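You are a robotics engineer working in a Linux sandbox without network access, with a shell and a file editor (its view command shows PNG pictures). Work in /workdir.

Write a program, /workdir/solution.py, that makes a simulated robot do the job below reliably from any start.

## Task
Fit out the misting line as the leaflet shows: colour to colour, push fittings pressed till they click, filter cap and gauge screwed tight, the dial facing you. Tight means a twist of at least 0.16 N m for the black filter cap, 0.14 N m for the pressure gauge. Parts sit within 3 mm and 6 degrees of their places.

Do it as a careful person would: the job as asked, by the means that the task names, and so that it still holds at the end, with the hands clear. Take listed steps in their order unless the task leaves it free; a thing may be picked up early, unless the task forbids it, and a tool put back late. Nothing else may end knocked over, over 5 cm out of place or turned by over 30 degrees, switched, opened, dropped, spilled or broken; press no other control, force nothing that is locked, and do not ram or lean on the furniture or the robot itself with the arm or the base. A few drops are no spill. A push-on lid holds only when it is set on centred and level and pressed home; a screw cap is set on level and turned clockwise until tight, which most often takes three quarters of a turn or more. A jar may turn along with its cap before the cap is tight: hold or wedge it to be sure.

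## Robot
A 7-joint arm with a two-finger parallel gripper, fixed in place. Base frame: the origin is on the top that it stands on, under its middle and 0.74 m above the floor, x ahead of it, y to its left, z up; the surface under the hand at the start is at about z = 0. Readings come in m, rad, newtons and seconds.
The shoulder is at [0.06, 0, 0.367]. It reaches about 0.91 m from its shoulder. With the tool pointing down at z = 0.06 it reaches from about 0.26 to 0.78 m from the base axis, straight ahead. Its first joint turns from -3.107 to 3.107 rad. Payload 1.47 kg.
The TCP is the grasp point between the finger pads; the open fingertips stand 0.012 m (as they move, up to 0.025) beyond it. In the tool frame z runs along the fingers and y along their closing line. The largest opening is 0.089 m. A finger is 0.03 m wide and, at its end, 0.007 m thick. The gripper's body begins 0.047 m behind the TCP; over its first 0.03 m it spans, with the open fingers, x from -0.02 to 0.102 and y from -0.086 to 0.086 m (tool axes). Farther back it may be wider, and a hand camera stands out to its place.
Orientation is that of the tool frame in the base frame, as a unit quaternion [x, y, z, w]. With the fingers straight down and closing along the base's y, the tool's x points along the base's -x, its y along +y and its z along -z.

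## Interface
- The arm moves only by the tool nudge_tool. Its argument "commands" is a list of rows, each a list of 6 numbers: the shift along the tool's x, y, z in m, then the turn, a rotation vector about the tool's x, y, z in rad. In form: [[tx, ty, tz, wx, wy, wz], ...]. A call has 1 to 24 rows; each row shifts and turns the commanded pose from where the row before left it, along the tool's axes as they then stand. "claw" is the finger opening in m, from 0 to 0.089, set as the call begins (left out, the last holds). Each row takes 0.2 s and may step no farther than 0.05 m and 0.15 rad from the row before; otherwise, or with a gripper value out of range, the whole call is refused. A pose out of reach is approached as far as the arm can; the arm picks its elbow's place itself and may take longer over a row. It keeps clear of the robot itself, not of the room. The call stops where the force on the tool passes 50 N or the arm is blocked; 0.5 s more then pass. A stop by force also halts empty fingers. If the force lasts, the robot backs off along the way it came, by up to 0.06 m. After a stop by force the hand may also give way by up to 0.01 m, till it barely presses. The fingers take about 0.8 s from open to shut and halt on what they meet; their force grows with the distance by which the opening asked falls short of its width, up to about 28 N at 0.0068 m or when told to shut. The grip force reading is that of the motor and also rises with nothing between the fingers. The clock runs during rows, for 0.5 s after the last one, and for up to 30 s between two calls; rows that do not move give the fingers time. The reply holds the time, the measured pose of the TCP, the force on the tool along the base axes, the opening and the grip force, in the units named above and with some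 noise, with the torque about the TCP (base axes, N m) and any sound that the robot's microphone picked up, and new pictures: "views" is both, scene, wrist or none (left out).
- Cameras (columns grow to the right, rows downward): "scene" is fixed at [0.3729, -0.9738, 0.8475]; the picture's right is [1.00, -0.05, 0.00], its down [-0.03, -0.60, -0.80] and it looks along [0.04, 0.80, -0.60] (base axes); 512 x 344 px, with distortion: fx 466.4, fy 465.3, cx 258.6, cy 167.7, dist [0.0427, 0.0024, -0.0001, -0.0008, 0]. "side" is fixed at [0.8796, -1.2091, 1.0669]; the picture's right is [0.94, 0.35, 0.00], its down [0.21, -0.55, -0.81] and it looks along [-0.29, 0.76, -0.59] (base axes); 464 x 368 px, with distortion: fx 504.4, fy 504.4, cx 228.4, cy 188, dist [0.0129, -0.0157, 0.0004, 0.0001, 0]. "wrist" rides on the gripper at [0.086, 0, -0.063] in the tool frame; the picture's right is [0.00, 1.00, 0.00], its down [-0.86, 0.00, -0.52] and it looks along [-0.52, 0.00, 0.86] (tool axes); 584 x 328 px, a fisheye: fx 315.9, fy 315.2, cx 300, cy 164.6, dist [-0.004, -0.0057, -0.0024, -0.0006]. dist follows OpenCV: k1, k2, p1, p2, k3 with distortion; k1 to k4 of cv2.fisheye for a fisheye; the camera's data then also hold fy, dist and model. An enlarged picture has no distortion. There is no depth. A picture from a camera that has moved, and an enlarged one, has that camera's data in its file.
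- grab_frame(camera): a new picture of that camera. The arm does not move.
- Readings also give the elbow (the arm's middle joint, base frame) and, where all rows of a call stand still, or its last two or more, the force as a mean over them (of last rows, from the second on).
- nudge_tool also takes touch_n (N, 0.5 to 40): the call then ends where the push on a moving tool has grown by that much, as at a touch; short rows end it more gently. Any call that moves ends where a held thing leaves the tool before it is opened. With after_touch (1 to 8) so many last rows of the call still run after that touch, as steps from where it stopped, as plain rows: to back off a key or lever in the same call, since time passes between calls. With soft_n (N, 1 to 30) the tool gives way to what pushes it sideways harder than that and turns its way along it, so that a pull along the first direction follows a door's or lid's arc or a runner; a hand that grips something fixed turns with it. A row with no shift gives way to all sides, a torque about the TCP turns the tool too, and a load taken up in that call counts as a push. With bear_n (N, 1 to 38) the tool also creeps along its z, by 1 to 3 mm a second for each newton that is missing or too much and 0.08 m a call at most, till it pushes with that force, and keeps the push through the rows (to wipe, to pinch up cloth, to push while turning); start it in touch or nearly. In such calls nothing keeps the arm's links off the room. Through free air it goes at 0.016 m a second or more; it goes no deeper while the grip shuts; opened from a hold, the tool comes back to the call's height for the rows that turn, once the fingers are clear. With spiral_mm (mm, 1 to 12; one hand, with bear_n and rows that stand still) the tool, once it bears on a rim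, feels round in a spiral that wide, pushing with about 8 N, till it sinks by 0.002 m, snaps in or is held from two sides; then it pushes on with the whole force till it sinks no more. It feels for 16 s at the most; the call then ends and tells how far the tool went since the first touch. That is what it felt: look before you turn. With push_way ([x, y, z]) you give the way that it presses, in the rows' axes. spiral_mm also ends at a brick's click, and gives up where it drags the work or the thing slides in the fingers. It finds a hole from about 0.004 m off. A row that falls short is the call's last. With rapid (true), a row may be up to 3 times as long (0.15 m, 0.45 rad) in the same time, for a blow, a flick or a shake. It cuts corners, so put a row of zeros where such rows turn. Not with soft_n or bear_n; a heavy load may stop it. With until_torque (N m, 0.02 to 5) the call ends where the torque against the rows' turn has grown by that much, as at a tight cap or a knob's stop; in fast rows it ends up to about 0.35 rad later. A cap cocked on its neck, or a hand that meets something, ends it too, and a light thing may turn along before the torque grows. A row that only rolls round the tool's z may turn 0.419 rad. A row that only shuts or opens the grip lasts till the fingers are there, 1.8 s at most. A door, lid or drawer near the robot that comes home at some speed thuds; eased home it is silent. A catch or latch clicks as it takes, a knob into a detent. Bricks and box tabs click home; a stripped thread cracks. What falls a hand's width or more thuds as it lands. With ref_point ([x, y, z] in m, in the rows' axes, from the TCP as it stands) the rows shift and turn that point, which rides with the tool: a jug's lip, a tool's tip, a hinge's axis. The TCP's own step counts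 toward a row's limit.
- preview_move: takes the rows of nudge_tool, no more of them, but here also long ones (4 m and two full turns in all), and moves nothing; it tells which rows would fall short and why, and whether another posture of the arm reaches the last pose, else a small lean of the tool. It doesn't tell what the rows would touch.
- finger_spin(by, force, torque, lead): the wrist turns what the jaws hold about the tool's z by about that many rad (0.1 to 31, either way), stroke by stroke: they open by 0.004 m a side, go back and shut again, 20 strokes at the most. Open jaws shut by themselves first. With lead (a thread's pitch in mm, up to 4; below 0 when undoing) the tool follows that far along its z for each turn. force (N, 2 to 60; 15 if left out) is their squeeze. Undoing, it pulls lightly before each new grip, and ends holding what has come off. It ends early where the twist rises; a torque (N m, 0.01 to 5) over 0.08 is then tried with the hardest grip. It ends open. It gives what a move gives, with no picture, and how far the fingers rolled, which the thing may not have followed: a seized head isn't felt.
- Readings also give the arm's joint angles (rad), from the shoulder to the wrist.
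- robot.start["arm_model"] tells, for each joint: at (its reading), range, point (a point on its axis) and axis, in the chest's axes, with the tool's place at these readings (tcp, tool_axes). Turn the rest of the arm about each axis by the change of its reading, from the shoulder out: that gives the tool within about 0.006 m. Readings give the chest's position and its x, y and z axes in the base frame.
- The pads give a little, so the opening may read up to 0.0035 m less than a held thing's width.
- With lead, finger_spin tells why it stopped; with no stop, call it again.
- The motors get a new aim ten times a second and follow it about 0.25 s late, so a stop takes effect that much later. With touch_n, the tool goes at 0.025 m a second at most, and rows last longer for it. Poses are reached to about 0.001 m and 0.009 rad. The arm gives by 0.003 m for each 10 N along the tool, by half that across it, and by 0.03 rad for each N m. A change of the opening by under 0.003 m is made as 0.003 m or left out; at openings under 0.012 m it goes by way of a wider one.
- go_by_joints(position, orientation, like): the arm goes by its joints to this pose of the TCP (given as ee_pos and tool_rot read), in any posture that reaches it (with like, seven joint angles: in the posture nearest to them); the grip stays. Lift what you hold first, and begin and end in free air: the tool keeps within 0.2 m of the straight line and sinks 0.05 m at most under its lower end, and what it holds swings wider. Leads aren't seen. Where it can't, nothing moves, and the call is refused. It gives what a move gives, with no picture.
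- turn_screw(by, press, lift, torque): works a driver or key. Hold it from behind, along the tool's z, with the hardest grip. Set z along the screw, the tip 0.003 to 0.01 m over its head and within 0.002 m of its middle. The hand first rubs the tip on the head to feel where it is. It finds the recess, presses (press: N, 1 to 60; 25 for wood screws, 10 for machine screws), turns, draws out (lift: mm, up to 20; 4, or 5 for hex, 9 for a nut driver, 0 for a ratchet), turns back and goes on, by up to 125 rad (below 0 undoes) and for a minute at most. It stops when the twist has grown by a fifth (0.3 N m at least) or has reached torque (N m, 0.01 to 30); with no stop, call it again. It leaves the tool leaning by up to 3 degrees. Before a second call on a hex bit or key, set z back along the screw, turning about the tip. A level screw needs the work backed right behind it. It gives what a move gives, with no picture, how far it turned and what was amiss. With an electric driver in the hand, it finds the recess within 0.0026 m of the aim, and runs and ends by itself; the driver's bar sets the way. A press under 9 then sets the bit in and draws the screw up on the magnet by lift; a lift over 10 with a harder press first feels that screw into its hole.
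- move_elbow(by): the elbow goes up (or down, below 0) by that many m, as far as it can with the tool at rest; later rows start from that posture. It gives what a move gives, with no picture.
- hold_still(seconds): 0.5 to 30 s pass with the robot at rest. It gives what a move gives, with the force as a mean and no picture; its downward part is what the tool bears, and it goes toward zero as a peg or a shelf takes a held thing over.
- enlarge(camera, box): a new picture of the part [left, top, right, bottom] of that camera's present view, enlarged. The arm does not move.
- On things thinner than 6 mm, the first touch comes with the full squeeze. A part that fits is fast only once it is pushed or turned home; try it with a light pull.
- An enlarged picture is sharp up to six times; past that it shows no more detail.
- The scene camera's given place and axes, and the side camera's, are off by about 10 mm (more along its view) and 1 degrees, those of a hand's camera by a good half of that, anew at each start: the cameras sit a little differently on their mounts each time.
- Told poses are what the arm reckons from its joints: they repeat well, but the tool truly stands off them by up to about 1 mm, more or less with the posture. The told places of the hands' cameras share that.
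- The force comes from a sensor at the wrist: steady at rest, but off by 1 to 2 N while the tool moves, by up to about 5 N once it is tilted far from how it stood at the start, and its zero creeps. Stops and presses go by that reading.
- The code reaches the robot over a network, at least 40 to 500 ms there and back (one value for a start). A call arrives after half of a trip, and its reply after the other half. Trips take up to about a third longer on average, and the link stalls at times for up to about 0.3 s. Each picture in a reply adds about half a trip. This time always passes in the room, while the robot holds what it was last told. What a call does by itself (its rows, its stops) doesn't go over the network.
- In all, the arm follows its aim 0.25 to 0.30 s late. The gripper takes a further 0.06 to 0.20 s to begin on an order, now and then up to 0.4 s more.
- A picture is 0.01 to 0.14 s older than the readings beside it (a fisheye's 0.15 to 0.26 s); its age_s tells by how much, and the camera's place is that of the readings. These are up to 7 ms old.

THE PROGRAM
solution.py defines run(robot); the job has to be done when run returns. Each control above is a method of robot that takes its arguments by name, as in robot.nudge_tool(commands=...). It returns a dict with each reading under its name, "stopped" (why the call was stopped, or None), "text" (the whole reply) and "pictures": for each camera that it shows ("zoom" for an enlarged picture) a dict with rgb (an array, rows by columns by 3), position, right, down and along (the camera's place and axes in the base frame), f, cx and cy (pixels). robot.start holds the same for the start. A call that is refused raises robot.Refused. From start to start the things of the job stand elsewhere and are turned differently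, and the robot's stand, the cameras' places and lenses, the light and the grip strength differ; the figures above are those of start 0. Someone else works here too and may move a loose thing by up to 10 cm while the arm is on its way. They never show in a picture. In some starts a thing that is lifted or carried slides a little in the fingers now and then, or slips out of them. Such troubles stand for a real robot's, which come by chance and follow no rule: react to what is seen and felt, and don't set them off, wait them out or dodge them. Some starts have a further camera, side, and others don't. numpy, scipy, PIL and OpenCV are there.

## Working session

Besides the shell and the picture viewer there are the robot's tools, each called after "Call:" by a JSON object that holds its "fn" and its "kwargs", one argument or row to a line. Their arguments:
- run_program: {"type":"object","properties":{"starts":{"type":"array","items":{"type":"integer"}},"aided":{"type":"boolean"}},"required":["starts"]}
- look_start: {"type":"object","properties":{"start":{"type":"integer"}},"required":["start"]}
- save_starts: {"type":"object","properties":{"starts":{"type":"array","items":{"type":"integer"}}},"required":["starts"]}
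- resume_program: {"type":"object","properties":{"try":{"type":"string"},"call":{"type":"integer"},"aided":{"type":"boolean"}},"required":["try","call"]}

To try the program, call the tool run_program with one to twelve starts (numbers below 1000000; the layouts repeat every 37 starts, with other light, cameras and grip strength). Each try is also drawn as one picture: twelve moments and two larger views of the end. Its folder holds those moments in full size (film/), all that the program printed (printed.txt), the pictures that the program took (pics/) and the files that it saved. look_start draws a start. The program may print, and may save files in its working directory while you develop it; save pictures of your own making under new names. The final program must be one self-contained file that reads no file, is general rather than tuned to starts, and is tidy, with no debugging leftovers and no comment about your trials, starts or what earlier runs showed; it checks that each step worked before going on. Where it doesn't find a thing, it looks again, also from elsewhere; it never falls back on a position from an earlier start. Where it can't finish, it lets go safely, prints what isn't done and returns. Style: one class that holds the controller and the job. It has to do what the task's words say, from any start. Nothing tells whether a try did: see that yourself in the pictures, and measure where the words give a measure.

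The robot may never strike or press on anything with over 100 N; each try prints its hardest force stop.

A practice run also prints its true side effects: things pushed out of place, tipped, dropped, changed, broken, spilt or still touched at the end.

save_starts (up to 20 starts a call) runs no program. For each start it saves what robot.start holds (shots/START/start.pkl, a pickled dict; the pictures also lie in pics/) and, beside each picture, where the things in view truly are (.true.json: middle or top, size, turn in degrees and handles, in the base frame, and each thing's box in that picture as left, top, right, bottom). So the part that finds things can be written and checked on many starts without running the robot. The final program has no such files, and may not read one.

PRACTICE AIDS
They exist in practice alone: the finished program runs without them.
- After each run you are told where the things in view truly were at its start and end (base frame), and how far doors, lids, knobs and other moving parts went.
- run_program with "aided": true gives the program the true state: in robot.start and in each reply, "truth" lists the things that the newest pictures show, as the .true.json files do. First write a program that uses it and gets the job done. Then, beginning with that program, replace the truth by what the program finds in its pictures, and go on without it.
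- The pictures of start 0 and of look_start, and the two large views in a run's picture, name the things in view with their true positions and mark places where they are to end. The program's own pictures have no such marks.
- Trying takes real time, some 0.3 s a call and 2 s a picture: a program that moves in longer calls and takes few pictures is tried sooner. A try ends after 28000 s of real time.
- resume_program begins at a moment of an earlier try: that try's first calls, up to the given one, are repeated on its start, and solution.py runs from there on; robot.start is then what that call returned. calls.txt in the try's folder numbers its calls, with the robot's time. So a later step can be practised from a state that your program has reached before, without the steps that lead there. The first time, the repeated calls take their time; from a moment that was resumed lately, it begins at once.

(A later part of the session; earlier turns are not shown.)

```bash
cd /workdir && ls && cat build.sh && wc -l src/*.py && cat src/a_head.py src/b_solids.py src/c_models.py
```

```text
__pycache__
build.sh
bun.py
cal0.pkl
cal1.pkl
cal2.pkl
core.py
dev.py
dv.py
ex.py
hi.py
k0.py
mont.py
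pics
runs
sc0.pkl
shots
solution.py
src
start0
t1.py
t10.py
t2.py
t3.py
t4.py
t5.py
t6.py
t7.py
t8.py
t9.py
tr.py
v
viz.py
#!/bin/bash
cd /workdir; python3 - <<'P'
import glob
open('core.py','w').write(''.join(open(f).read() for f in sorted(glob.glob('src/[a-z]_*.py'))).rstrip()+'\n')
P
  103 src/a_head.py
  143 src/b_solids.py
  118 src/c_models.py
  315 src/d_vision.py
  151 src/e_robot.py
  114 src/f_grasps.py
  944 total
"""Fit out the misting line in the order of the leaflet.

Every thing is modelled as a few turned or box-shaped solids. The models serve to
measure poses in enlarged wrist pictures and to keep the arm clear of the bench.
Poses are 4 x 4 matrices in the base frame, lengths are metres unless marked mm.
"""
import itertools
from functools import lru_cache
from types import SimpleNamespace

import cv2
import numpy as np
from scipy.spatial.transform import Rotation

MM = 0.001
EAST, NORTH, UP = np.eye(3)


# ---------------------------------------------------------------- poses

def unit(v):
    return v / np.maximum(np.linalg.norm(v, axis=-1, keepdims=True), 1e-12)


def pose(rot=np.eye(3), pos=(0, 0, 0)):
    out = np.eye(4)
    out[:3, :3], out[:3, 3] = rot, pos
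    return out


def shift(*pos):
    return pose(pos=np.ravel(pos))


def turn(rotvec):
    return pose(Rotation.from_rotvec(rotvec).as_matrix())


def screw(step):
    """The pose of three shifts and a rotation vector."""
    return shift(step[:3]) @ turn(step[3:])


def inverse(frame):
    return pose(frame[:3, :3].T, -frame[:3, 3] @ frame[:3, :3])


def carry(frame, points):
    return np.asarray(points) @ frame[:3, :3].T + frame[:3, 3]


def carry_each(frames, points):
    return points @ frames[:, :3, :3].transpose(0, 2, 1) + frames[:, None, :3, 3]


def level_pose(x, y, angle):
    return shift(x, y, 0) @ turn(angle * UP)


def about(point, rotvec):
    """The motion that turns space about a point."""
    return shift(point) @ turn(rotvec) @ shift(-np.asarray(point))


def twist(frame):
    """The inverse of screw."""
    return np.r_[frame[:3, 3], Rotation.from_matrix(frame[:3, :3]).as_rotvec()]


def aimed(z, x_hint, pos=(0, 0, 0)):
    """A pose with the given z axis and its x axis as near to x_hint as can be."""
    z = unit(np.asarray(z, float))
    x = x_hint - z * (z @ x_hint)
    x = unit(x if np.linalg.norm(x) > 1e-6 else np.cross(z, np.roll(x_hint, 1)))
    return pose(np.c_[x, np.cross(z, x), z], pos)


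def heading(angle):
    return np.array([np.cos(angle), np.sin(angle), 0])


def bearing(v):
    return np.arctan2(v[1], v[0])


def angle_between(a, b):
    return np.arccos(np.clip(a @ b, -1, 1))


def wrap(angle):
    return (angle + np.pi) % (2 * np.pi) - np.pi


def ramp(value, low, high):
    return np.clip((value - low) / (high - low), 0, 1)


def spaced(low, high, step):
    """The middles of equal pieces of an interval, none longer than step."""
    count = max(1, int(np.ceil(abs(high - low) / step)))
    return low + (high - low) * (np.arange(count) + 0.5) / count


# ---------------------------------------------------------------- solids

CELL = 0.2 * MM


def lathe(profile, frame=np.eye(4), step=2.0):
    """A turned solid. Rows: height and radius in mm, paint of the band that follows."""
    section = np.array([row[:2] for row in profile], float) * MM
    low, high, radius = section[:, 0].min(), section[:, 0].max(), section[:, 1].max()
    corner = np.array([low, -radius]) - 6 * MM
    size = np.ceil((np.array([high, radius]) + 6 * MM - corner) / CELL).astype(int)
    inside = np.zeros(size, np.uint8)
    for side in (1, -1):
        polygon = ((section * [1, side] - corner) / CELL)[:, ::-1]
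        cv2.fillPoly(inside, [np.round(polygon * 16).astype(np.int32)], 1, shift=4)
    field = cv2.distanceTransform(1 - inside, cv2.DIST_L2, 5) - cv2.distanceTransform(inside, cv2.DIST_L2, 5)

    def circle(height, r, pitch):
        angles = spaced(0, 2 * np.pi, min(0.5, pitch * MM / max(r, 1e-4)))
        out = np.c_[np.cos(angles), np.sin(angles), 0 * angles]
        return out * r + height * UP, out

    edges, skin = [], []
    for i, (height, r) in enumerate(section):
        if r > 0:
            points, out = circle(height, r, step)
            edges.append(np.c_[points, np.cross(UP, out)])
        if i + 1 < len(section):
            run = section[i + 1] - section[i]
            along = unit(run)
            for t in spaced(0, 1, 1.3 * step * MM / np.linalg.norm(run)):
                points, out = circle(*(section[i] + t * run), 1.3 * step)
                paint = np.full(len(points), PAINTS.index(profile[i][2]))
                skin.append(np.c_[points, out * along[0] - UP * along[1], paint])
    return bounded(SimpleNamespace(frame=frame, section=section, corner=corner, field=field * CELL, step=step * MM,
                                   middle=(low + high) / 2 * UP, half=np.array([radius, radius, (high - low) / 2]),
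                                   edges=np.vstack(edges), skin=np.vstack(skin)))


def block(low, high, paint="any", frame=np.eye(4), step=10.0):
    """A box between two corners given in mm."""
    low, high = np.minimum(low, high) * MM, np.maximum(low, high) * MM
    edges, skin = [], []
    for axis in range(3):
        others = [(axis + 1) % 3, (axis + 2) % 3]
        for a, b in itertools.product(*[(low[k], high[k]) for k in others]):
            edges += [np.r_[np.roll([t, a, b], axis), np.eye(3)[axis]] for t in spaced(low[axis], high[axis], step * MM)]
        grid = list(itertools.product(*[spaced(low[k], high[k], step * MM) for k in others]))
        for level, sign in ((low[axis], -1), (high[axis], 1)):
            skin += [np.r_[np.roll([level, a, b], axis), sign * np.eye(3)[axis], PAINTS.index(paint)] for a, b in grid]
    return bounded(SimpleNamespace(frame=frame, section=None, middle=(low + high) / 2, half=(high - low) / 2,
                                   edges=np.array(edges), skin=np.array(skin)))


def placed(shape, frame):
    """A shape, which is a list of solids, moved to a pose."""
    return [bounded(SimpleNamespace(**{**vars(solid), "frame": frame @ solid.frame})) for solid in shape]


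def bounded(solid):
    """The solid with the corners of its bounding box in the frame that it is placed in."""
    middle, extent = carry(solid.frame, solid.middle), abs(solid.frame[:3, :3]) @ solid.half
    solid.bounds = np.array([middle - extent, middle + extent])
    return solid


def distance(shape, points, reach=0.1):
    """Signed distance of points from a shape, exact enough up to reach."""
    flat = points.reshape(-1, 3)
    nearest, columns = np.full(len(flat), reach), flat.T.copy()
    bounds = np.reshape([solid.bounds for solid in shape], (-1, 2, 3)) + [[-reach], [reach]]
    for index in np.flatnonzero(((bounds[:, 0] < columns.max(1)) & (bounds[:, 1] > columns.min(1))).all(1)):
        solid, (low, high) = shape[index], bounds[index]
        near = np.flatnonzero((columns[2] < high[2]) & (columns[0] > low[0]) & (columns[0] < high[0])
                              & (columns[1] > low[1]) & (columns[1] < high[1]) & (columns[2] > low[2]))
        if not len(near):
            continue
        local = (flat[near] - solid.frame[:3, 3]) @ solid.frame[:3, :3]
        over = abs(local - solid.middle) - solid.half
        if solid.section is None:
            gap = np.linalg.norm(np.maximum(over, 0), axis=1) + np.minimum(over.max(1), 0)
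        else:
            radial = np.hypot(local[:, 0], local[:, 1])
            cell = np.round((np.c_[local[:, 2], radial] - solid.corner) / CELL).astype(int)
            cell = np.clip(cell, 0, np.array(solid.field.shape) - 1)
            hull = np.hypot(np.maximum(radial - solid.half[0], 0), np.maximum(over[:, 2], 0))
            gap = solid.field[cell[:, 0], cell[:, 1]]
            gap = np.where(hull > 0, np.maximum(gap, hull), gap)
        nearest[near] = np.minimum(nearest[near], gap)
    return nearest.reshape(points.shape[:-1])


SIGHT_STEPS = np.cumsum(np.minimum(0.7 * 1.15 ** np.arange(36), 9)) * MM


def in_sight(points, eye, screens):
    """Which points can be seen from eye past the screening solids."""
    if not len(points):
        return np.zeros(0, bool)
    rays = eye - points
    length = np.linalg.norm(rays, axis=1)[:, None]
    steps = np.minimum(SIGHT_STEPS, length - 0.03) / length
    return distance(screens, points[:, None] + rays[:, None] * steps[..., None], MM).min(1) > -0.35 * MM


def outline(shape, eye, screens=()):
    """Points and tangents of the shape's edges and limbs that can be seen from eye."""
    rows = []
    for solid in shape:
        found = [solid.edges]
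        if solid.section is not None:
            local = carry(inverse(solid.frame), eye)
            for (z0, r0), (z1, r1) in zip(solid.section, solid.section[1:]):
                if z1 - z0 < 1.5 * MM:
                    continue
                cosine = (r0 + (r1 - r0) / (z1 - z0) * (local[2] - z0)) / max(np.hypot(*local[:2]), 1e-9)
                for side in (1, -1) if abs(cosine) < 1 else ():
                    out = heading(bearing(local) + side * np.arccos(cosine))
                    first, last = out * r0 + z0 * UP, out * r1 + z1 * UP
                    t = spaced(0, 1, 0.7 * solid.step / (z1 - z0))[:, None]
                    found.append(np.c_[first + t * (last - first), np.tile(unit(last - first), (len(t), 1))])
        found = np.vstack(found)
        rows.append(np.c_[carry(solid.frame, found[:, :3]), found[:, 3:] @ solid.frame[:3, :3].T])
    rows = np.vstack(rows)
    rows = rows[in_sight(rows[:, :3], eye, list(shape) + list(screens))]
    return rows[:, :3], rows[:, 3:]


def surface(shape, eye, screens=(), most=400):
    """Points, paints and apparent areas of the shape's faces that can be seen from eye."""
    rows = np.vstack([np.c_[carry(s.frame, s.skin[:, :3]), s.skin[:, 3:6] @ s.frame[:3, :3].T, s.skin[:, 6]]
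                      for s in shape])
    facing = (unit(eye - rows[:, :3]) * rows[:, 3:6]).sum(1)
    keep = np.flatnonzero((facing > 0.15) & (rows[:, 6] != PAINTS.index("any")))
    keep = keep[np.unique(np.linspace(0, len(keep) - 1, most).astype(int))] if len(keep) else keep
    keep = keep[in_sight(rows[keep, :3], eye, list(shape) + list(screens))]
    return rows[keep, :3], rows[keep, 6].astype(int), facing[keep]


def hull_points(shape):
    return np.vstack([carry(s.frame, np.vstack([s.skin[:, :3], s.edges[:, :3]])) for s in shape])


# ---------------------------------------------------------------- the things

PAINTS = ("any", "blue", "yellow", "green", "red", "orange", "brass", "black", "grey", "white")
COLOURS, RISER_LENGTHS = ("blue", "yellow", "green"), (74, 94, 114)
ALONG_X = turn(np.pi / 2 * NORTH)


def riser(c, length):
    top = length - 11
    return [lathe([(0, 0, c), (0, 5, c), (1, 6, c), (13, 6, c), (13, 9, c), (18, 9, c), (19, 8, c), (19, 7, c),
                   (top - 5, 7, c), (top - 4, 8.5, c), (top - 1, 8.5, c), (top, 7.5, c), (top, 5, c),
                   (length - 1, 5, c), (length, 4, c), (length, 0, c)])]


def valve(c):
    k = "black"
    return [lathe([(10, 0, k), (10, 5.3, k), (1.2, 5.3, k), (0, 6.5, k), (0, 10.5, k), (11.5, 10.5, c), (11.5, 11, c),
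                   (13.5, 13, c), (26, 13, c), (28, 11, c), (28, 4, k), (36, 4, k), (37, 3, k), (37, 0, k)])]


def nozzle(c):
    w = "white"
    return [lathe([(10, 0, "any"), (10, 4.3, "any"), (1.2, 4.3, c), (0, 5.5, c), (0, 9, c), (16, 9, c), (21, 3, c),
                   (21, 1.5, "any"), (26, 1.5, w), (26, 2, w), (29, 7.5, w), (31, 7.5, w), (31, 0, w)], step=1.5)]


def port(paint, x, top):
    return lathe([(top - 15, 0, "any"), (top - 15, 11.5, paint), (top, 11.5, paint), (top, 7.5, paint),
                  (top - 1.2, 6.3, "any"), (top - 13, 6.3, "any"), (top - 13, 0, "any")], shift(x * MM, 0, 0), 1.5)


SHAPES = {
    "screen": [lathe([(0, 0, "orange"), (0, 14, "orange"), (1, 15, "orange"), (9, 15, "orange"), (9, 14.2, "grey"),
                      (57, 14.2, "orange"), (57, 15, "orange"), (65, 15, "orange"), (66, 14, "orange"),
                      (66, 0, "orange")], step=2.5)],
    "cap": [lathe([(27, 0, "black"), (27, 24, "black"), (0, 24, "black"), (0, 28, "black"), (31, 28, "black"),
                   (32, 27, "black"), (32, 0, "black")], step=3)],
    "gauge": [lathe([(0, 0, "brass"), (0, 5, "brass"), (1, 6, "brass"), (12, 6, "brass"), (12, 8.8, "brass"),
                     (20, 8.8, "brass"), (20, 5, "brass"), (27, 5, "brass"), (27, 0, "brass")], step=1.5),
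              lathe([(-10, 0, "white"), (-10, 19, "any"), (-10, 22, "black"), (7.5, 22, "black"), (10, 20, "black"),
                     (10, 0, "black")], shift(0, 0, 48 * MM) @ ALONG_X, 2.5)],
    "knob": [lathe([(12, 0, "any"), (12, 4.8, "any"), (1.2, 4.8, "red"), (0, 6, "red"), (0, 11, "red"),
                    (13.5, 11, "red"), (13.5, 18.2, "red"), (23, 18.2, "red"), (25, 16, "red"), (25, 0, "red")])],
    "bung": [lathe([(0, 0, "white"), (0, 5, "white"), (1, 6, "white"), (12, 6, "white"), (12, 10, "white"),
                    (13, 11, "white"), (25, 11, "white"), (26, 10, "white"), (26, 0, "white")], step=1.5)],
}
for colour, length in zip(COLOURS, RISER_LENGTHS):
    SHAPES.update({colour + " riser": riser(colour, length), colour + " valve": valve(colour),
                   colour + " nozzle": nozzle(colour)})

# The line's frame: origin on the bench under the blue port, x towards the bung, y towards the leaflet.
BOWL_X, TAP_X, GAUGE_X, BUNG_X, PORT_PITCH, PORT_TOP = -195, -130, -65, 160, 55, 66
PORTS = {c: port(c, i * PORT_PITCH, PORT_TOP) for i, c in enumerate(COLOURS)}
PORTS.update(
    gauge=port("brass", GAUGE_X, PORT_TOP), bung=port("grey", BUNG_X, PORT_TOP),
    tap=lathe([(17, 0, "any"), (17, 15, "brass"), (57, 15, "brass"), (58, 14, "brass"), (58, 4.5, "brass"),
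               (68, 4.5, "brass"), (69, 3.5, "brass"), (69, 0, "brass")], shift(TAP_X * MM, 0, 0), 1.5),
    bowl=lathe([(12, 0, "any"), (12, 28, "grey"), (63, 28, "grey"), (63, 23.5, "grey"), (75, 23.5, "grey"),
                (75, 17.5, "grey"), (73, 15.5, "any"), (22, 15.5, "any"), (22, 0, "any")], shift(BOWL_X * MM, 0, 0)))


def rod(x0, x1, radius, paint):
    return lathe([(x0, 0, paint), (x0, radius, paint), (x1, radius, paint), (x1, 0, paint)],
                 shift(0, 0, 32 * MM) @ ALONG_X, 5)


PIPE = [rod(-172, 176, 13.5, "grey"), rod(176, 190, 16, "black"), rod(-257, -222, 9, "brass")]
CLAMPS = [solid for x in (-97, 27.5, 135) for solid in (rod(x - 5, x + 5, 16, "black"),
                                                      block((x - 5, -19, 12), (x + 5, 19, 34), "black"))]
BOARD = block((-250, -42, 0), (195, 42, 12), step=20)
LINE = list(PORTS.values()) + PIPE + CLAMPS + [BOARD]

# The leaflet's frame: origin at the middle of its foot, y towards its back.
SHEET = turn(-0.47 * EAST)
LEAFLET = [block((-212, -2, 0), (212, 40, 299), frame=SHEET, step=20), block((-212, 40, 0), (212, 195, 70), step=50)]
HOLDER = [block((-70, -28, 0), (150, 28, 22))]
# Kept clear, in the line's frame: the bung's stand past the bowl and the wall behind the leaflet.
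SURROUNDS = [block((-357, -57, 0), (-303, -3, 21)), block((-1500, 470, 0), (1500, 600, 1500), step=500)]


def part(x, seat, rim, base, paint, bands):
    """A part's place on the line: its foot when home and when it meets its base. Bands: low, high, radius, cost."""
    return SimpleNamespace(seat=shift(x * MM, 0, seat * MM), travel=(rim - seat) * MM, base=base, paint=paint,
                           bands=bands)


PARTS = {
    "screen": part(BOWL_X, 22, 75, "bowl", "orange", [(57, 65, 15, 0)]),
    "cap": part(BOWL_X, 63, 88, "bowl", "black", [(8, 31, 28.5, 0)]),
    "gauge": part(GAUGE_X, 54, PORT_TOP, "gauge", "black", [(48, 48, 22, 0), (12, 20, 8.8, 1)]),
    "knob": part(TAP_X, 58, 69, "tap", "red", [(13.5, 23, 18.5, 0)]),
    "bung": part(BUNG_X, 54, PORT_TOP, "bung", "white", [(13, 25, 11.3, 0)]),
}
LINES = [(c, i * PORT_PITCH, n, PORT_TOP - 13 + n) for i, (c, n) in enumerate(zip(COLOURS, RISER_LENGTHS))]
PARTS.update({c + " riser": part(x, PORT_TOP - 13, PORT_TOP, c, c, [(n - 11, n - 1, 5, 0), (n - 40, n - 17, 7, 0.6)])
              for c, x, n, top in LINES})
PARTS.update({c + " valve": part(x, top - 11, top, c + " riser", c, [(13.5, 26, 13, 0)]) for c, x, n, top in LINES})
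PARTS.update({c + " nozzle": part(x, top + 17, top + 26, c + " valve", c, [(0, 16, 9, 0)]) for c, x, n, top in LINES})


def middle_of(name):
    return SHAPES[name][-1].bounds.mean(0)


def length_of(name):
    return SHAPES[name][-1].bounds[1, 2]


def rest_poses(name, point, floor, headings=18):
    """The ways in which a part can rest on a floor with its middle over a point: upright, upside down, lying."""
    turns = [aimed(heading(angle), side * UP) for angle in spaced(0, 2 * np.pi, 2 * np.pi / headings)
             for side in ((1, -1) if name == "gauge" else (1,))]
    if name != "gauge":
        turns = [np.eye(4), turn(np.pi * EAST)] + turns
    frames = [shift(point[0], point[1], 0) @ rot @ shift(-middle_of(name)) for rot in turns]
    return [shift(0, 0, floor - min(s.bounds[0, 2] for s in placed(SHAPES[name], frame))) @ frame for frame in frames]
```

```bash
cd /workdir && cat src/d_vision.py
```

```text
# ---------------------------------------------------------------- pictures

WOOD = np.array([1.0, 0.82, 0.65])


def told_frame(picture):
    rot = Rotation.from_matrix(np.c_[picture["right"], picture["down"], picture["along"]]).as_matrix()
    return pose(rot, picture["position"])


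def make_view(picture, correction, balance):
    """A picture with its corrected camera pose; balance is the gain that makes the bench look like WOOD."""
    told = told_frame(picture)
    return SimpleNamespace(told=told, frame=told @ correction, rgb=np.asarray(picture["rgb"], np.float32),
                           focal=np.array([picture["f"], picture.get("fy", picture["f"])]),
                           centre=np.array([picture["cx"], picture["cy"]]), balance=balance, cache={},
                           fisheye=picture["dist"] if picture.get("model") == "fisheye" else None)


def project(view, points):
    local = (points - view.frame[:3, 3]) @ view.frame[:3, :3]
    if view.fisheye is None:
        flat = local[..., :2] / np.maximum(local[..., 2:], 1e-3)
    else:
        angle = np.arctan2(np.hypot(local[..., :1], local[..., 1:2]), local[..., 2:])
        flat = unit(local[..., :2]) * angle * np.polyval([*view.fisheye[::-1], 1], angle ** 2)
    return flat * view.focal + view.centre


def on_level(view, pixels, height):
    """Where the rays through pixels meet a level plane."""
    flat = (np.asarray(pixels, float) - view.centre) / view.focal
    if view.fisheye is not None:
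        angle = bent = np.linalg.norm(flat, axis=-1, keepdims=True)
        for _ in range(5):
            angle = bent / np.polyval([*view.fisheye[::-1], 1], angle ** 2)
        flat = unit(flat) * np.tan(angle)
    rays = np.concatenate([flat, np.ones_like(flat[..., :1])], -1) @ view.frame[:3, :3].T
    return view.frame[:3, 3] + rays * (height - view.frame[2, 3]) / np.minimum(rays[..., 2:], -1e-3)


def framed(view, pixels, border=3):
    return ((pixels >= border) & (pixels < np.array(view.rgb.shape[1::-1]) - border)).all(-1)


def pixels_per_metre(view, point):
    return view.focal[0] / np.linalg.norm(point - view.frame[:3, 3])


def sample(image, pixels):
    pixels = pixels.astype(np.float32)
    return cv2.remap(image, pixels[..., 0], pixels[..., 1], cv2.INTER_LINEAR, borderMode=cv2.BORDER_REPLICATE)


def blurred(view, sigma):
    sigma = 2 ** (round(2 * np.log2(max(sigma, 1))) / 2)
    if sigma not in view.cache:
        view.cache[sigma] = cv2.GaussianBlur(view.rgb, (0, 0), sigma)
    return view.cache[sigma]


def white_balance(pictures):
    """Gains from the bench, the commonest warm colour in the pictures."""
    rgb = np.vstack([np.asarray(p["rgb"], float)[::4, ::4].reshape(-1, 3) for p in pictures])
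    warm = rgb[(rgb[:, 0] > 60) & (rgb[:, 0] < 235) & (rgb[:, 0] > 1.2 * rgb[:, 2])]
    if len(warm) < 0.1 * len(rgb):
        warm = rgb[rgb[:, 0] > 30]
    gain = WOOD / np.median(warm / warm[:, :1], axis=0)
    return (gain / gain.mean()).astype(np.float32)


def paint_maps(view):
    """For each of PAINTS, how well each pixel agrees with it, from 0 to 1."""
    if "paints" not in view.cache:
        raw = blurred(view, 1)
        kept = ramp(raw.max(2, keepdims=True), 255, 240)
        hue, sat, value = cv2.split(cv2.cvtColor(raw * (1 + kept * (view.balance - 1)), cv2.COLOR_RGB2HSV))
        sat = sat * value / (value + 6)
        bench = value[(abs(hue - 30) < 15) & (sat > 0.15) & (sat < 0.55)]
        light = value / (np.median(bench) if bench.size > 0.03 * value.size else 140)

        def hues(low, high, soft):
            return ramp(abs((hue - (low + high) / 2 + 180) % 360 - 180), (high - low) / 2 + soft, (high - low) / 2)

        warm = hues(10, 50, 25)
        plain = warm * ramp(sat, 0.26, 0.13) + (1 - warm) * ramp(sat, 0.42, 0.28)
        maps = dict(
            any=np.ones_like(hue),
            blue=hues(200, 232, 12) * ramp(sat, 0.25, 0.42),
            yellow=hues(42, 66, 6) * np.maximum(ramp(sat, 0.35, 0.52), ramp(hue, 45, 52) * ramp(sat, 0.22, 0.35)),
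            green=hues(105, 155, 20) * ramp(sat, 0.15, 0.3),
            red=hues(-15, 7, 6) * ramp(sat, 0.25, 0.42),
            orange=hues(14, 25, 5) * ramp(sat, 0.42, 0.58),
            brass=hues(33, 58, 6) * ramp(sat, 0.45, 0.62),
            black=np.maximum(plain * ramp(light, 0.85, 0.6), ramp(light, 0.25, 0.15)),
            grey=np.maximum(plain, 0.6 * ramp(sat, 0.35, 0.25)) * ramp(light, 0.15, 0.3),
            white=plain * ramp(light, 0.5, 0.9))
        view.cache["paints"] = np.stack([maps[paint] for paint in PAINTS]).astype(np.float32)
    return view.cache["paints"]


def edge_normals(view, points, tangents):
    pixels = project(view, points)
    along = unit(project(view, points + 1e-5 * tangents) - pixels)
    return pixels, along[:, ::-1] * [1, -1]


def match_edges(view, points, tangents, reach):
    """For model edge points, the nearby picture edge: its pixel, the edge normal and a weight."""
    pixels, normals = edge_normals(view, points, tangents)
    pitch = max(0.5, reach * pixels_per_metre(view, points.mean(0)) / 10)
    offsets = np.arange(-17, 18) * pitch
    line = pixels[:, None] + normals[:, None] * offsets[:, None]
    image, sideways = blurred(view, 0.8 * pitch), 2 * max(pitch, 1) * (normals[:, ::-1] * [1, -1])[:, None]
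    profile = sum(sample(image, line + k * sideways) for k in (-1, 0, 1)) / 3
    slope = np.linalg.norm(profile[:, 2:] - profile[:, :-2], axis=2) / min(pitch, 1)
    peak = (slope[:, 1:-1] > slope[:, :-2]) & (slope[:, 1:-1] >= slope[:, 2:])
    strength = slope[:, 1:-1] ** 2 / (slope[:, 1:-1] ** 2 + 12 ** 2)
    merit = peak * strength * slope[:, 1:-1] ** 0.3 * np.exp(-0.5 * (offsets[2:-2] / (7 * pitch)) ** 2)
    rows, best = np.arange(len(points)), merit.argmax(1)
    before, at, after = (slope[rows, best + k] for k in range(3))
    offset = offsets[best + 2] + pitch * np.clip(0.5 * (before - after) / np.minimum(before - 2 * at + after, -1e-6), -1, 1)
    weight = (peak * strength)[rows, best] * framed(view, pixels)
    return pixels + normals * offset[:, None], normals, weight


def misses(view, points, matches):
    """How far model points lie off their matched edges, in metres at the thing."""
    pixels, normals, _ = matches
    return ((project(view, points) - pixels) * normals).sum(1) / pixels_per_metre(view, points.mean(0))


def robust_solve(residuals, weights, spread, offset, scale):
    """Parameters that minimise robust residuals under a Gaussian prior centred on -offset."""
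    x, free = np.zeros(len(spread)), np.flatnonzero(spread)
    base = residuals(x)
    jacobian = np.stack([(residuals(1e-6 * np.eye(len(x))[k]) - base) / 1e-6 for k in free], 1)
    prior = 1 / np.asarray(spread)[free] ** 2
    for _ in range(6):
        w = weights / (1 + ((base + jacobian @ x[free]) / scale) ** 2) ** 2 / (0.5 * MM) ** 2
        x[free] = -np.linalg.solve(jacobian.T @ (jacobian * w[:, None]) + np.diag(prior),
                                   jacobian.T @ (w * base) + prior * offset[free])
    return x


def refine(shape, frame, sights, spread, axes=None, reaches=(3, 2.2, 1.6, 1.2, 0.9, 0.6, 0.4, 0.3)):
    """Fit a shape's pose to the edges in sights, which are pairs of a view and what screens it.

    spread is the expected error of the first guess: three shifts and three turns in the pose axes.
    Returns the pose and the share of the outline that the pictures support.
    """
    axes = shift(frame[:3, 3]) if axes is None else axes
    to_axes, total, support = inverse(axes), np.zeros(6), 0.0
    for reach in np.array(reaches) * MM:
        solids, terms = placed(shape, frame), []
        for view, screens in sights:
            points, tangents = outline(solids, view.frame[:3, 3], screens)
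            keep = framed(view, project(view, points))
            if keep.sum() >= 8:
                terms.append((view, points[keep], match_edges(view, points[keep], tangents[keep], reach)))
        if not terms:
            return frame, 0.0

        def residuals(x):
            motion = axes @ screw(x) @ to_axes
            return np.concatenate([misses(view, carry(motion, points), found) for view, points, found in terms])

        weights = np.concatenate([found[2] for _, _, found in terms])
        step = robust_solve(residuals, weights, np.array(spread, float), total, reach)
        frame, total = axes @ screw(step) @ to_axes @ frame, total + step
        support = np.mean(np.minimum(2 * weights, 1) * (abs(residuals(step)) < max(0.35 * MM, reach / 2)))
    return frame, support


def paint_probes(solids, view, screens):
    """Pixels that should show a paint, or, just outside the shape, should not: pixels, paints, signed weights."""
    eye = view.frame[:3, 3]
    points, paints, areas = surface(solids, eye, screens, 260)
    if len(points) < 8:
        return None
    counts = np.bincount(paints, areas)
    weights = areas / np.sqrt(counts[paints])
    weights /= weights.sum()
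    rim, tangents = outline(solids, eye, screens)
    rim, tangents = rim[::1 + len(rim) // 120], tangents[::1 + len(rim) // 120]
    across = 1.6 * MM * unit(np.cross(tangents, rim - eye))
    halo = np.vstack([rim + across, rim - across])
    depth = np.linspace(-1, 1, 41)[:, None] * 2 * max(np.linalg.norm(s.half) for s in solids)
    halo = halo[distance(solids, halo[:, None] + unit(halo - eye)[:, None] * depth, 2 * MM).min(1) > 0.8 * MM]
    inner, outer = project(view, points), project(view, halo)
    beside = paints[np.linalg.norm(outer[:, None] - inner, axis=2).argmin(1)] if len(halo) else paints[:0]
    return np.vstack([inner, outer]), np.r_[paints, beside], np.r_[weights, np.full(len(halo), -0.6 / max(len(halo), 1))]


def paint_scores(view, probes, slides):
    """How well the picture shows the probes' paints when they are slid by each of slides."""
    pixels, paints, weights = probes
    maps = paint_maps(view)
    at = np.round(pixels + slides[:, None]).astype(int)
    seen = framed(view, at, 0)
    at = at * seen[..., None]
    return (maps[paints, at[..., 1], at[..., 0]] * seen) @ weights


def slide_search(shape, frame, view, screens, radius):
    """Slide a guessed pose across the picture, by up to radius, to where the paints agree best."""
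    solids = placed(shape, frame)
    probes = paint_probes(solids, view, screens)
    if probes is None:
        return -1.0, np.zeros(2)
    scale, best = pixels_per_metre(view, frame[:3, 3]), np.zeros(2)
    for span, pitch in ((radius, max(radius / 12, 1.5 * MM)), (max(radius / 12, 1.5 * MM), 0.4 * MM)):
        steps = np.arange(-(span // pitch), span // pitch + 1) * pitch * scale
        slides = best + np.stack(np.meshgrid(steps, steps), -1).reshape(-1, 2)
        scores = paint_scores(view, probes, slides)
        best = slides[np.argmax(scores - 1e-5 * np.linalg.norm(slides - best, axis=1))]
    return scores.max(), best


def best_fit(shape, guesses, view, screens, radius, spread, axes=None):
    """The best of guessed poses once slid across the picture and refined, with its merit from 0 to 1.

    Without axes the shape rests on something and slides level; with them it slides across the line of sight.
    """
    middle, tries = shape[-1].bounds.mean(0), []
    for guess in guesses:
        score, slide = slide_search(shape, guess, view, screens, radius)
        point = carry(guess, middle)
        if axes is None:
            move = on_level(view, project(view, point) + slide, point[2]) - point
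        else:
            move = view.frame[:3, :2] @ (slide / view.focal) * ((point - view.frame[:3, 3]) @ view.frame[:3, 2])
        tries.append((score, shift(move) @ guess))
    tries.sort(key=lambda entry: -entry[0])
    best = SimpleNamespace(merit=0.0, frame=guesses[0])
    for score, guess in tries[:4]:
        if score > max(0.1, tries[0][0] - 0.15):
            pivot = pose(np.eye(3) if axes is None else axes[:3, :3], carry(guess, middle))
            frame, support = refine(shape, guess, [(view, screens)], spread, pivot)
            probes = paint_probes(placed(shape, frame), view, screens)
            paint = max(0, paint_scores(view, probes, np.zeros((1, 2)))[0]) if probes else 0
            if np.sqrt(paint * support) > best.merit:
                best = SimpleNamespace(merit=np.sqrt(paint * support), frame=frame, paint=paint, support=support)
    return best


def covered(view, solids):
    """The mask of the pixels that the solids cover."""
    mask = np.zeros(view.rgb.shape[:2], np.uint8)
    for solid in solids:
        points = carry(solid.frame, solid.edges[:, :3])
        points = points[(points - view.frame[:3, 3]) @ view.frame[:3, 2] > 0.01]
        if len(points) > 2:
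            cv2.fillConvexPoly(mask, cv2.convexHull(project(view, points).round().astype(np.int32)), 1)
    return cv2.dilate(mask, np.ones((3, 3), np.uint8)) > 0


def spots(view, paint, size, known=()):
    """Pixels at the middle of patches of a paint, about size across, that no known solid explains; best first."""
    shown = paint_maps(view)[PAINTS.index(paint)] * ~(covered(view, known) | view.hidden)
    sigma = 0.3 * size * view.focal[0] / view.frame[2, 3]
    blob = cv2.GaussianBlur(shown, (0, 0), sigma) - cv2.GaussianBlur(shown, (0, 0), 2.5 * sigma)
    window = np.ones((int(3 * sigma) | 1,) * 2, np.uint8)
    rows, columns = np.nonzero((blob == cv2.dilate(blob, window)) & (blob > 0.1))
    pixels = np.c_[columns, rows][np.argsort(-blob[rows, columns])]
    return pixels[np.linalg.norm(on_level(view, pixels, 0)[:, :2], axis=1) < 1]


def agreement(views, frames, points, paints, weights):
    """For each of frames, how well weighted points in that frame show their paints in the views."""
    world = carry_each(frames, points)
    shown, seen = 0, 0
    for view in views:
        at = project(view, world).round().astype(int)
        inside = framed(view, at, 0)
        at = at * inside[..., None]
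        inside &= ~view.hidden[at[..., 1], at[..., 0]]
        shown, seen = shown + paint_maps(view)[paints, at[..., 1], at[..., 0]] * inside, seen + inside
    return (shown / np.maximum(seen, 1)) @ weights


def find_line(views):
    """The line's rough pose, from a blue and a green spot with the rest of the line about them, or None."""
    frames = []
    for view in views:
        blue, green = (on_level(view, spots(view, c, 0.02)[:12], PORT_TOP * MM) for c in ("blue", "green"))
        frames += [level_pose(*b[:2], bearing(g - b) + swing) for b in blue for g in green
                   if abs(np.linalg.norm(g - b) - 2 * PORT_PITCH * MM) < 0.012 for swing in (-0.03, 0, 0.03)]
    if not frames:
        return None
    marks = [(x + dx, dy, z, paint) for x, z, paint in (
        (0, PORT_TOP, "blue"), (PORT_PITCH, PORT_TOP, "yellow"), (2 * PORT_PITCH, PORT_TOP, "green"),
        (BUNG_X, PORT_TOP, "grey"), (GAUGE_X, PORT_TOP, "brass"), (TAP_X, 58, "brass"), (BOWL_X + 15, 70, "grey"),
        (-32, 45, "grey"), (82, 45, "grey")) for dx, dy in ((8, 0), (-8, 0), (0, 8), (0, -8))]
    points, paints = np.array([m[:3] for m in marks]) * MM, np.array([PAINTS.index(m[3]) for m in marks])
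    scores = np.max([agreement([view], np.array(frames), points, paints, np.full(len(marks), 1 / len(marks)))
                     for view in views], axis=0)
    return frames[scores.argmax()] if scores.max() > 0.45 else None


def find_leaflet(views, line):
    """The pose of the leaflet behind the line, from its white margin."""
    across, up = spaced(-0.2, 0.2, 0.02), spaced(0.01, 0.14, 0.02)
    points = np.vstack([[(x, 0, inset) for x in across] + [(s * (0.21 - inset), 0, z) for z in up for s in (1, -1)]
                        for inset in (0.006, -0.006)])
    weights = np.repeat([1, -1], len(points) // 2) / len(points) * 2
    points, best = carry(SHEET, points), line @ shift(0, 0.25, 0)
    for pitch, count in ((0.008, 22), (0.002, 5)):
        steps = np.arange(-count, count + 1) * pitch
        frames = np.array([best @ level_pose(x, y, 5 * angle) for x in steps for y in steps
                           for angle in steps[count - 4:count + 5]])
        scores = agreement(views, frames, points, PAINTS.index("white"), weights)
        best = frames[scores.argmax()]
    return best, scores.max()
```

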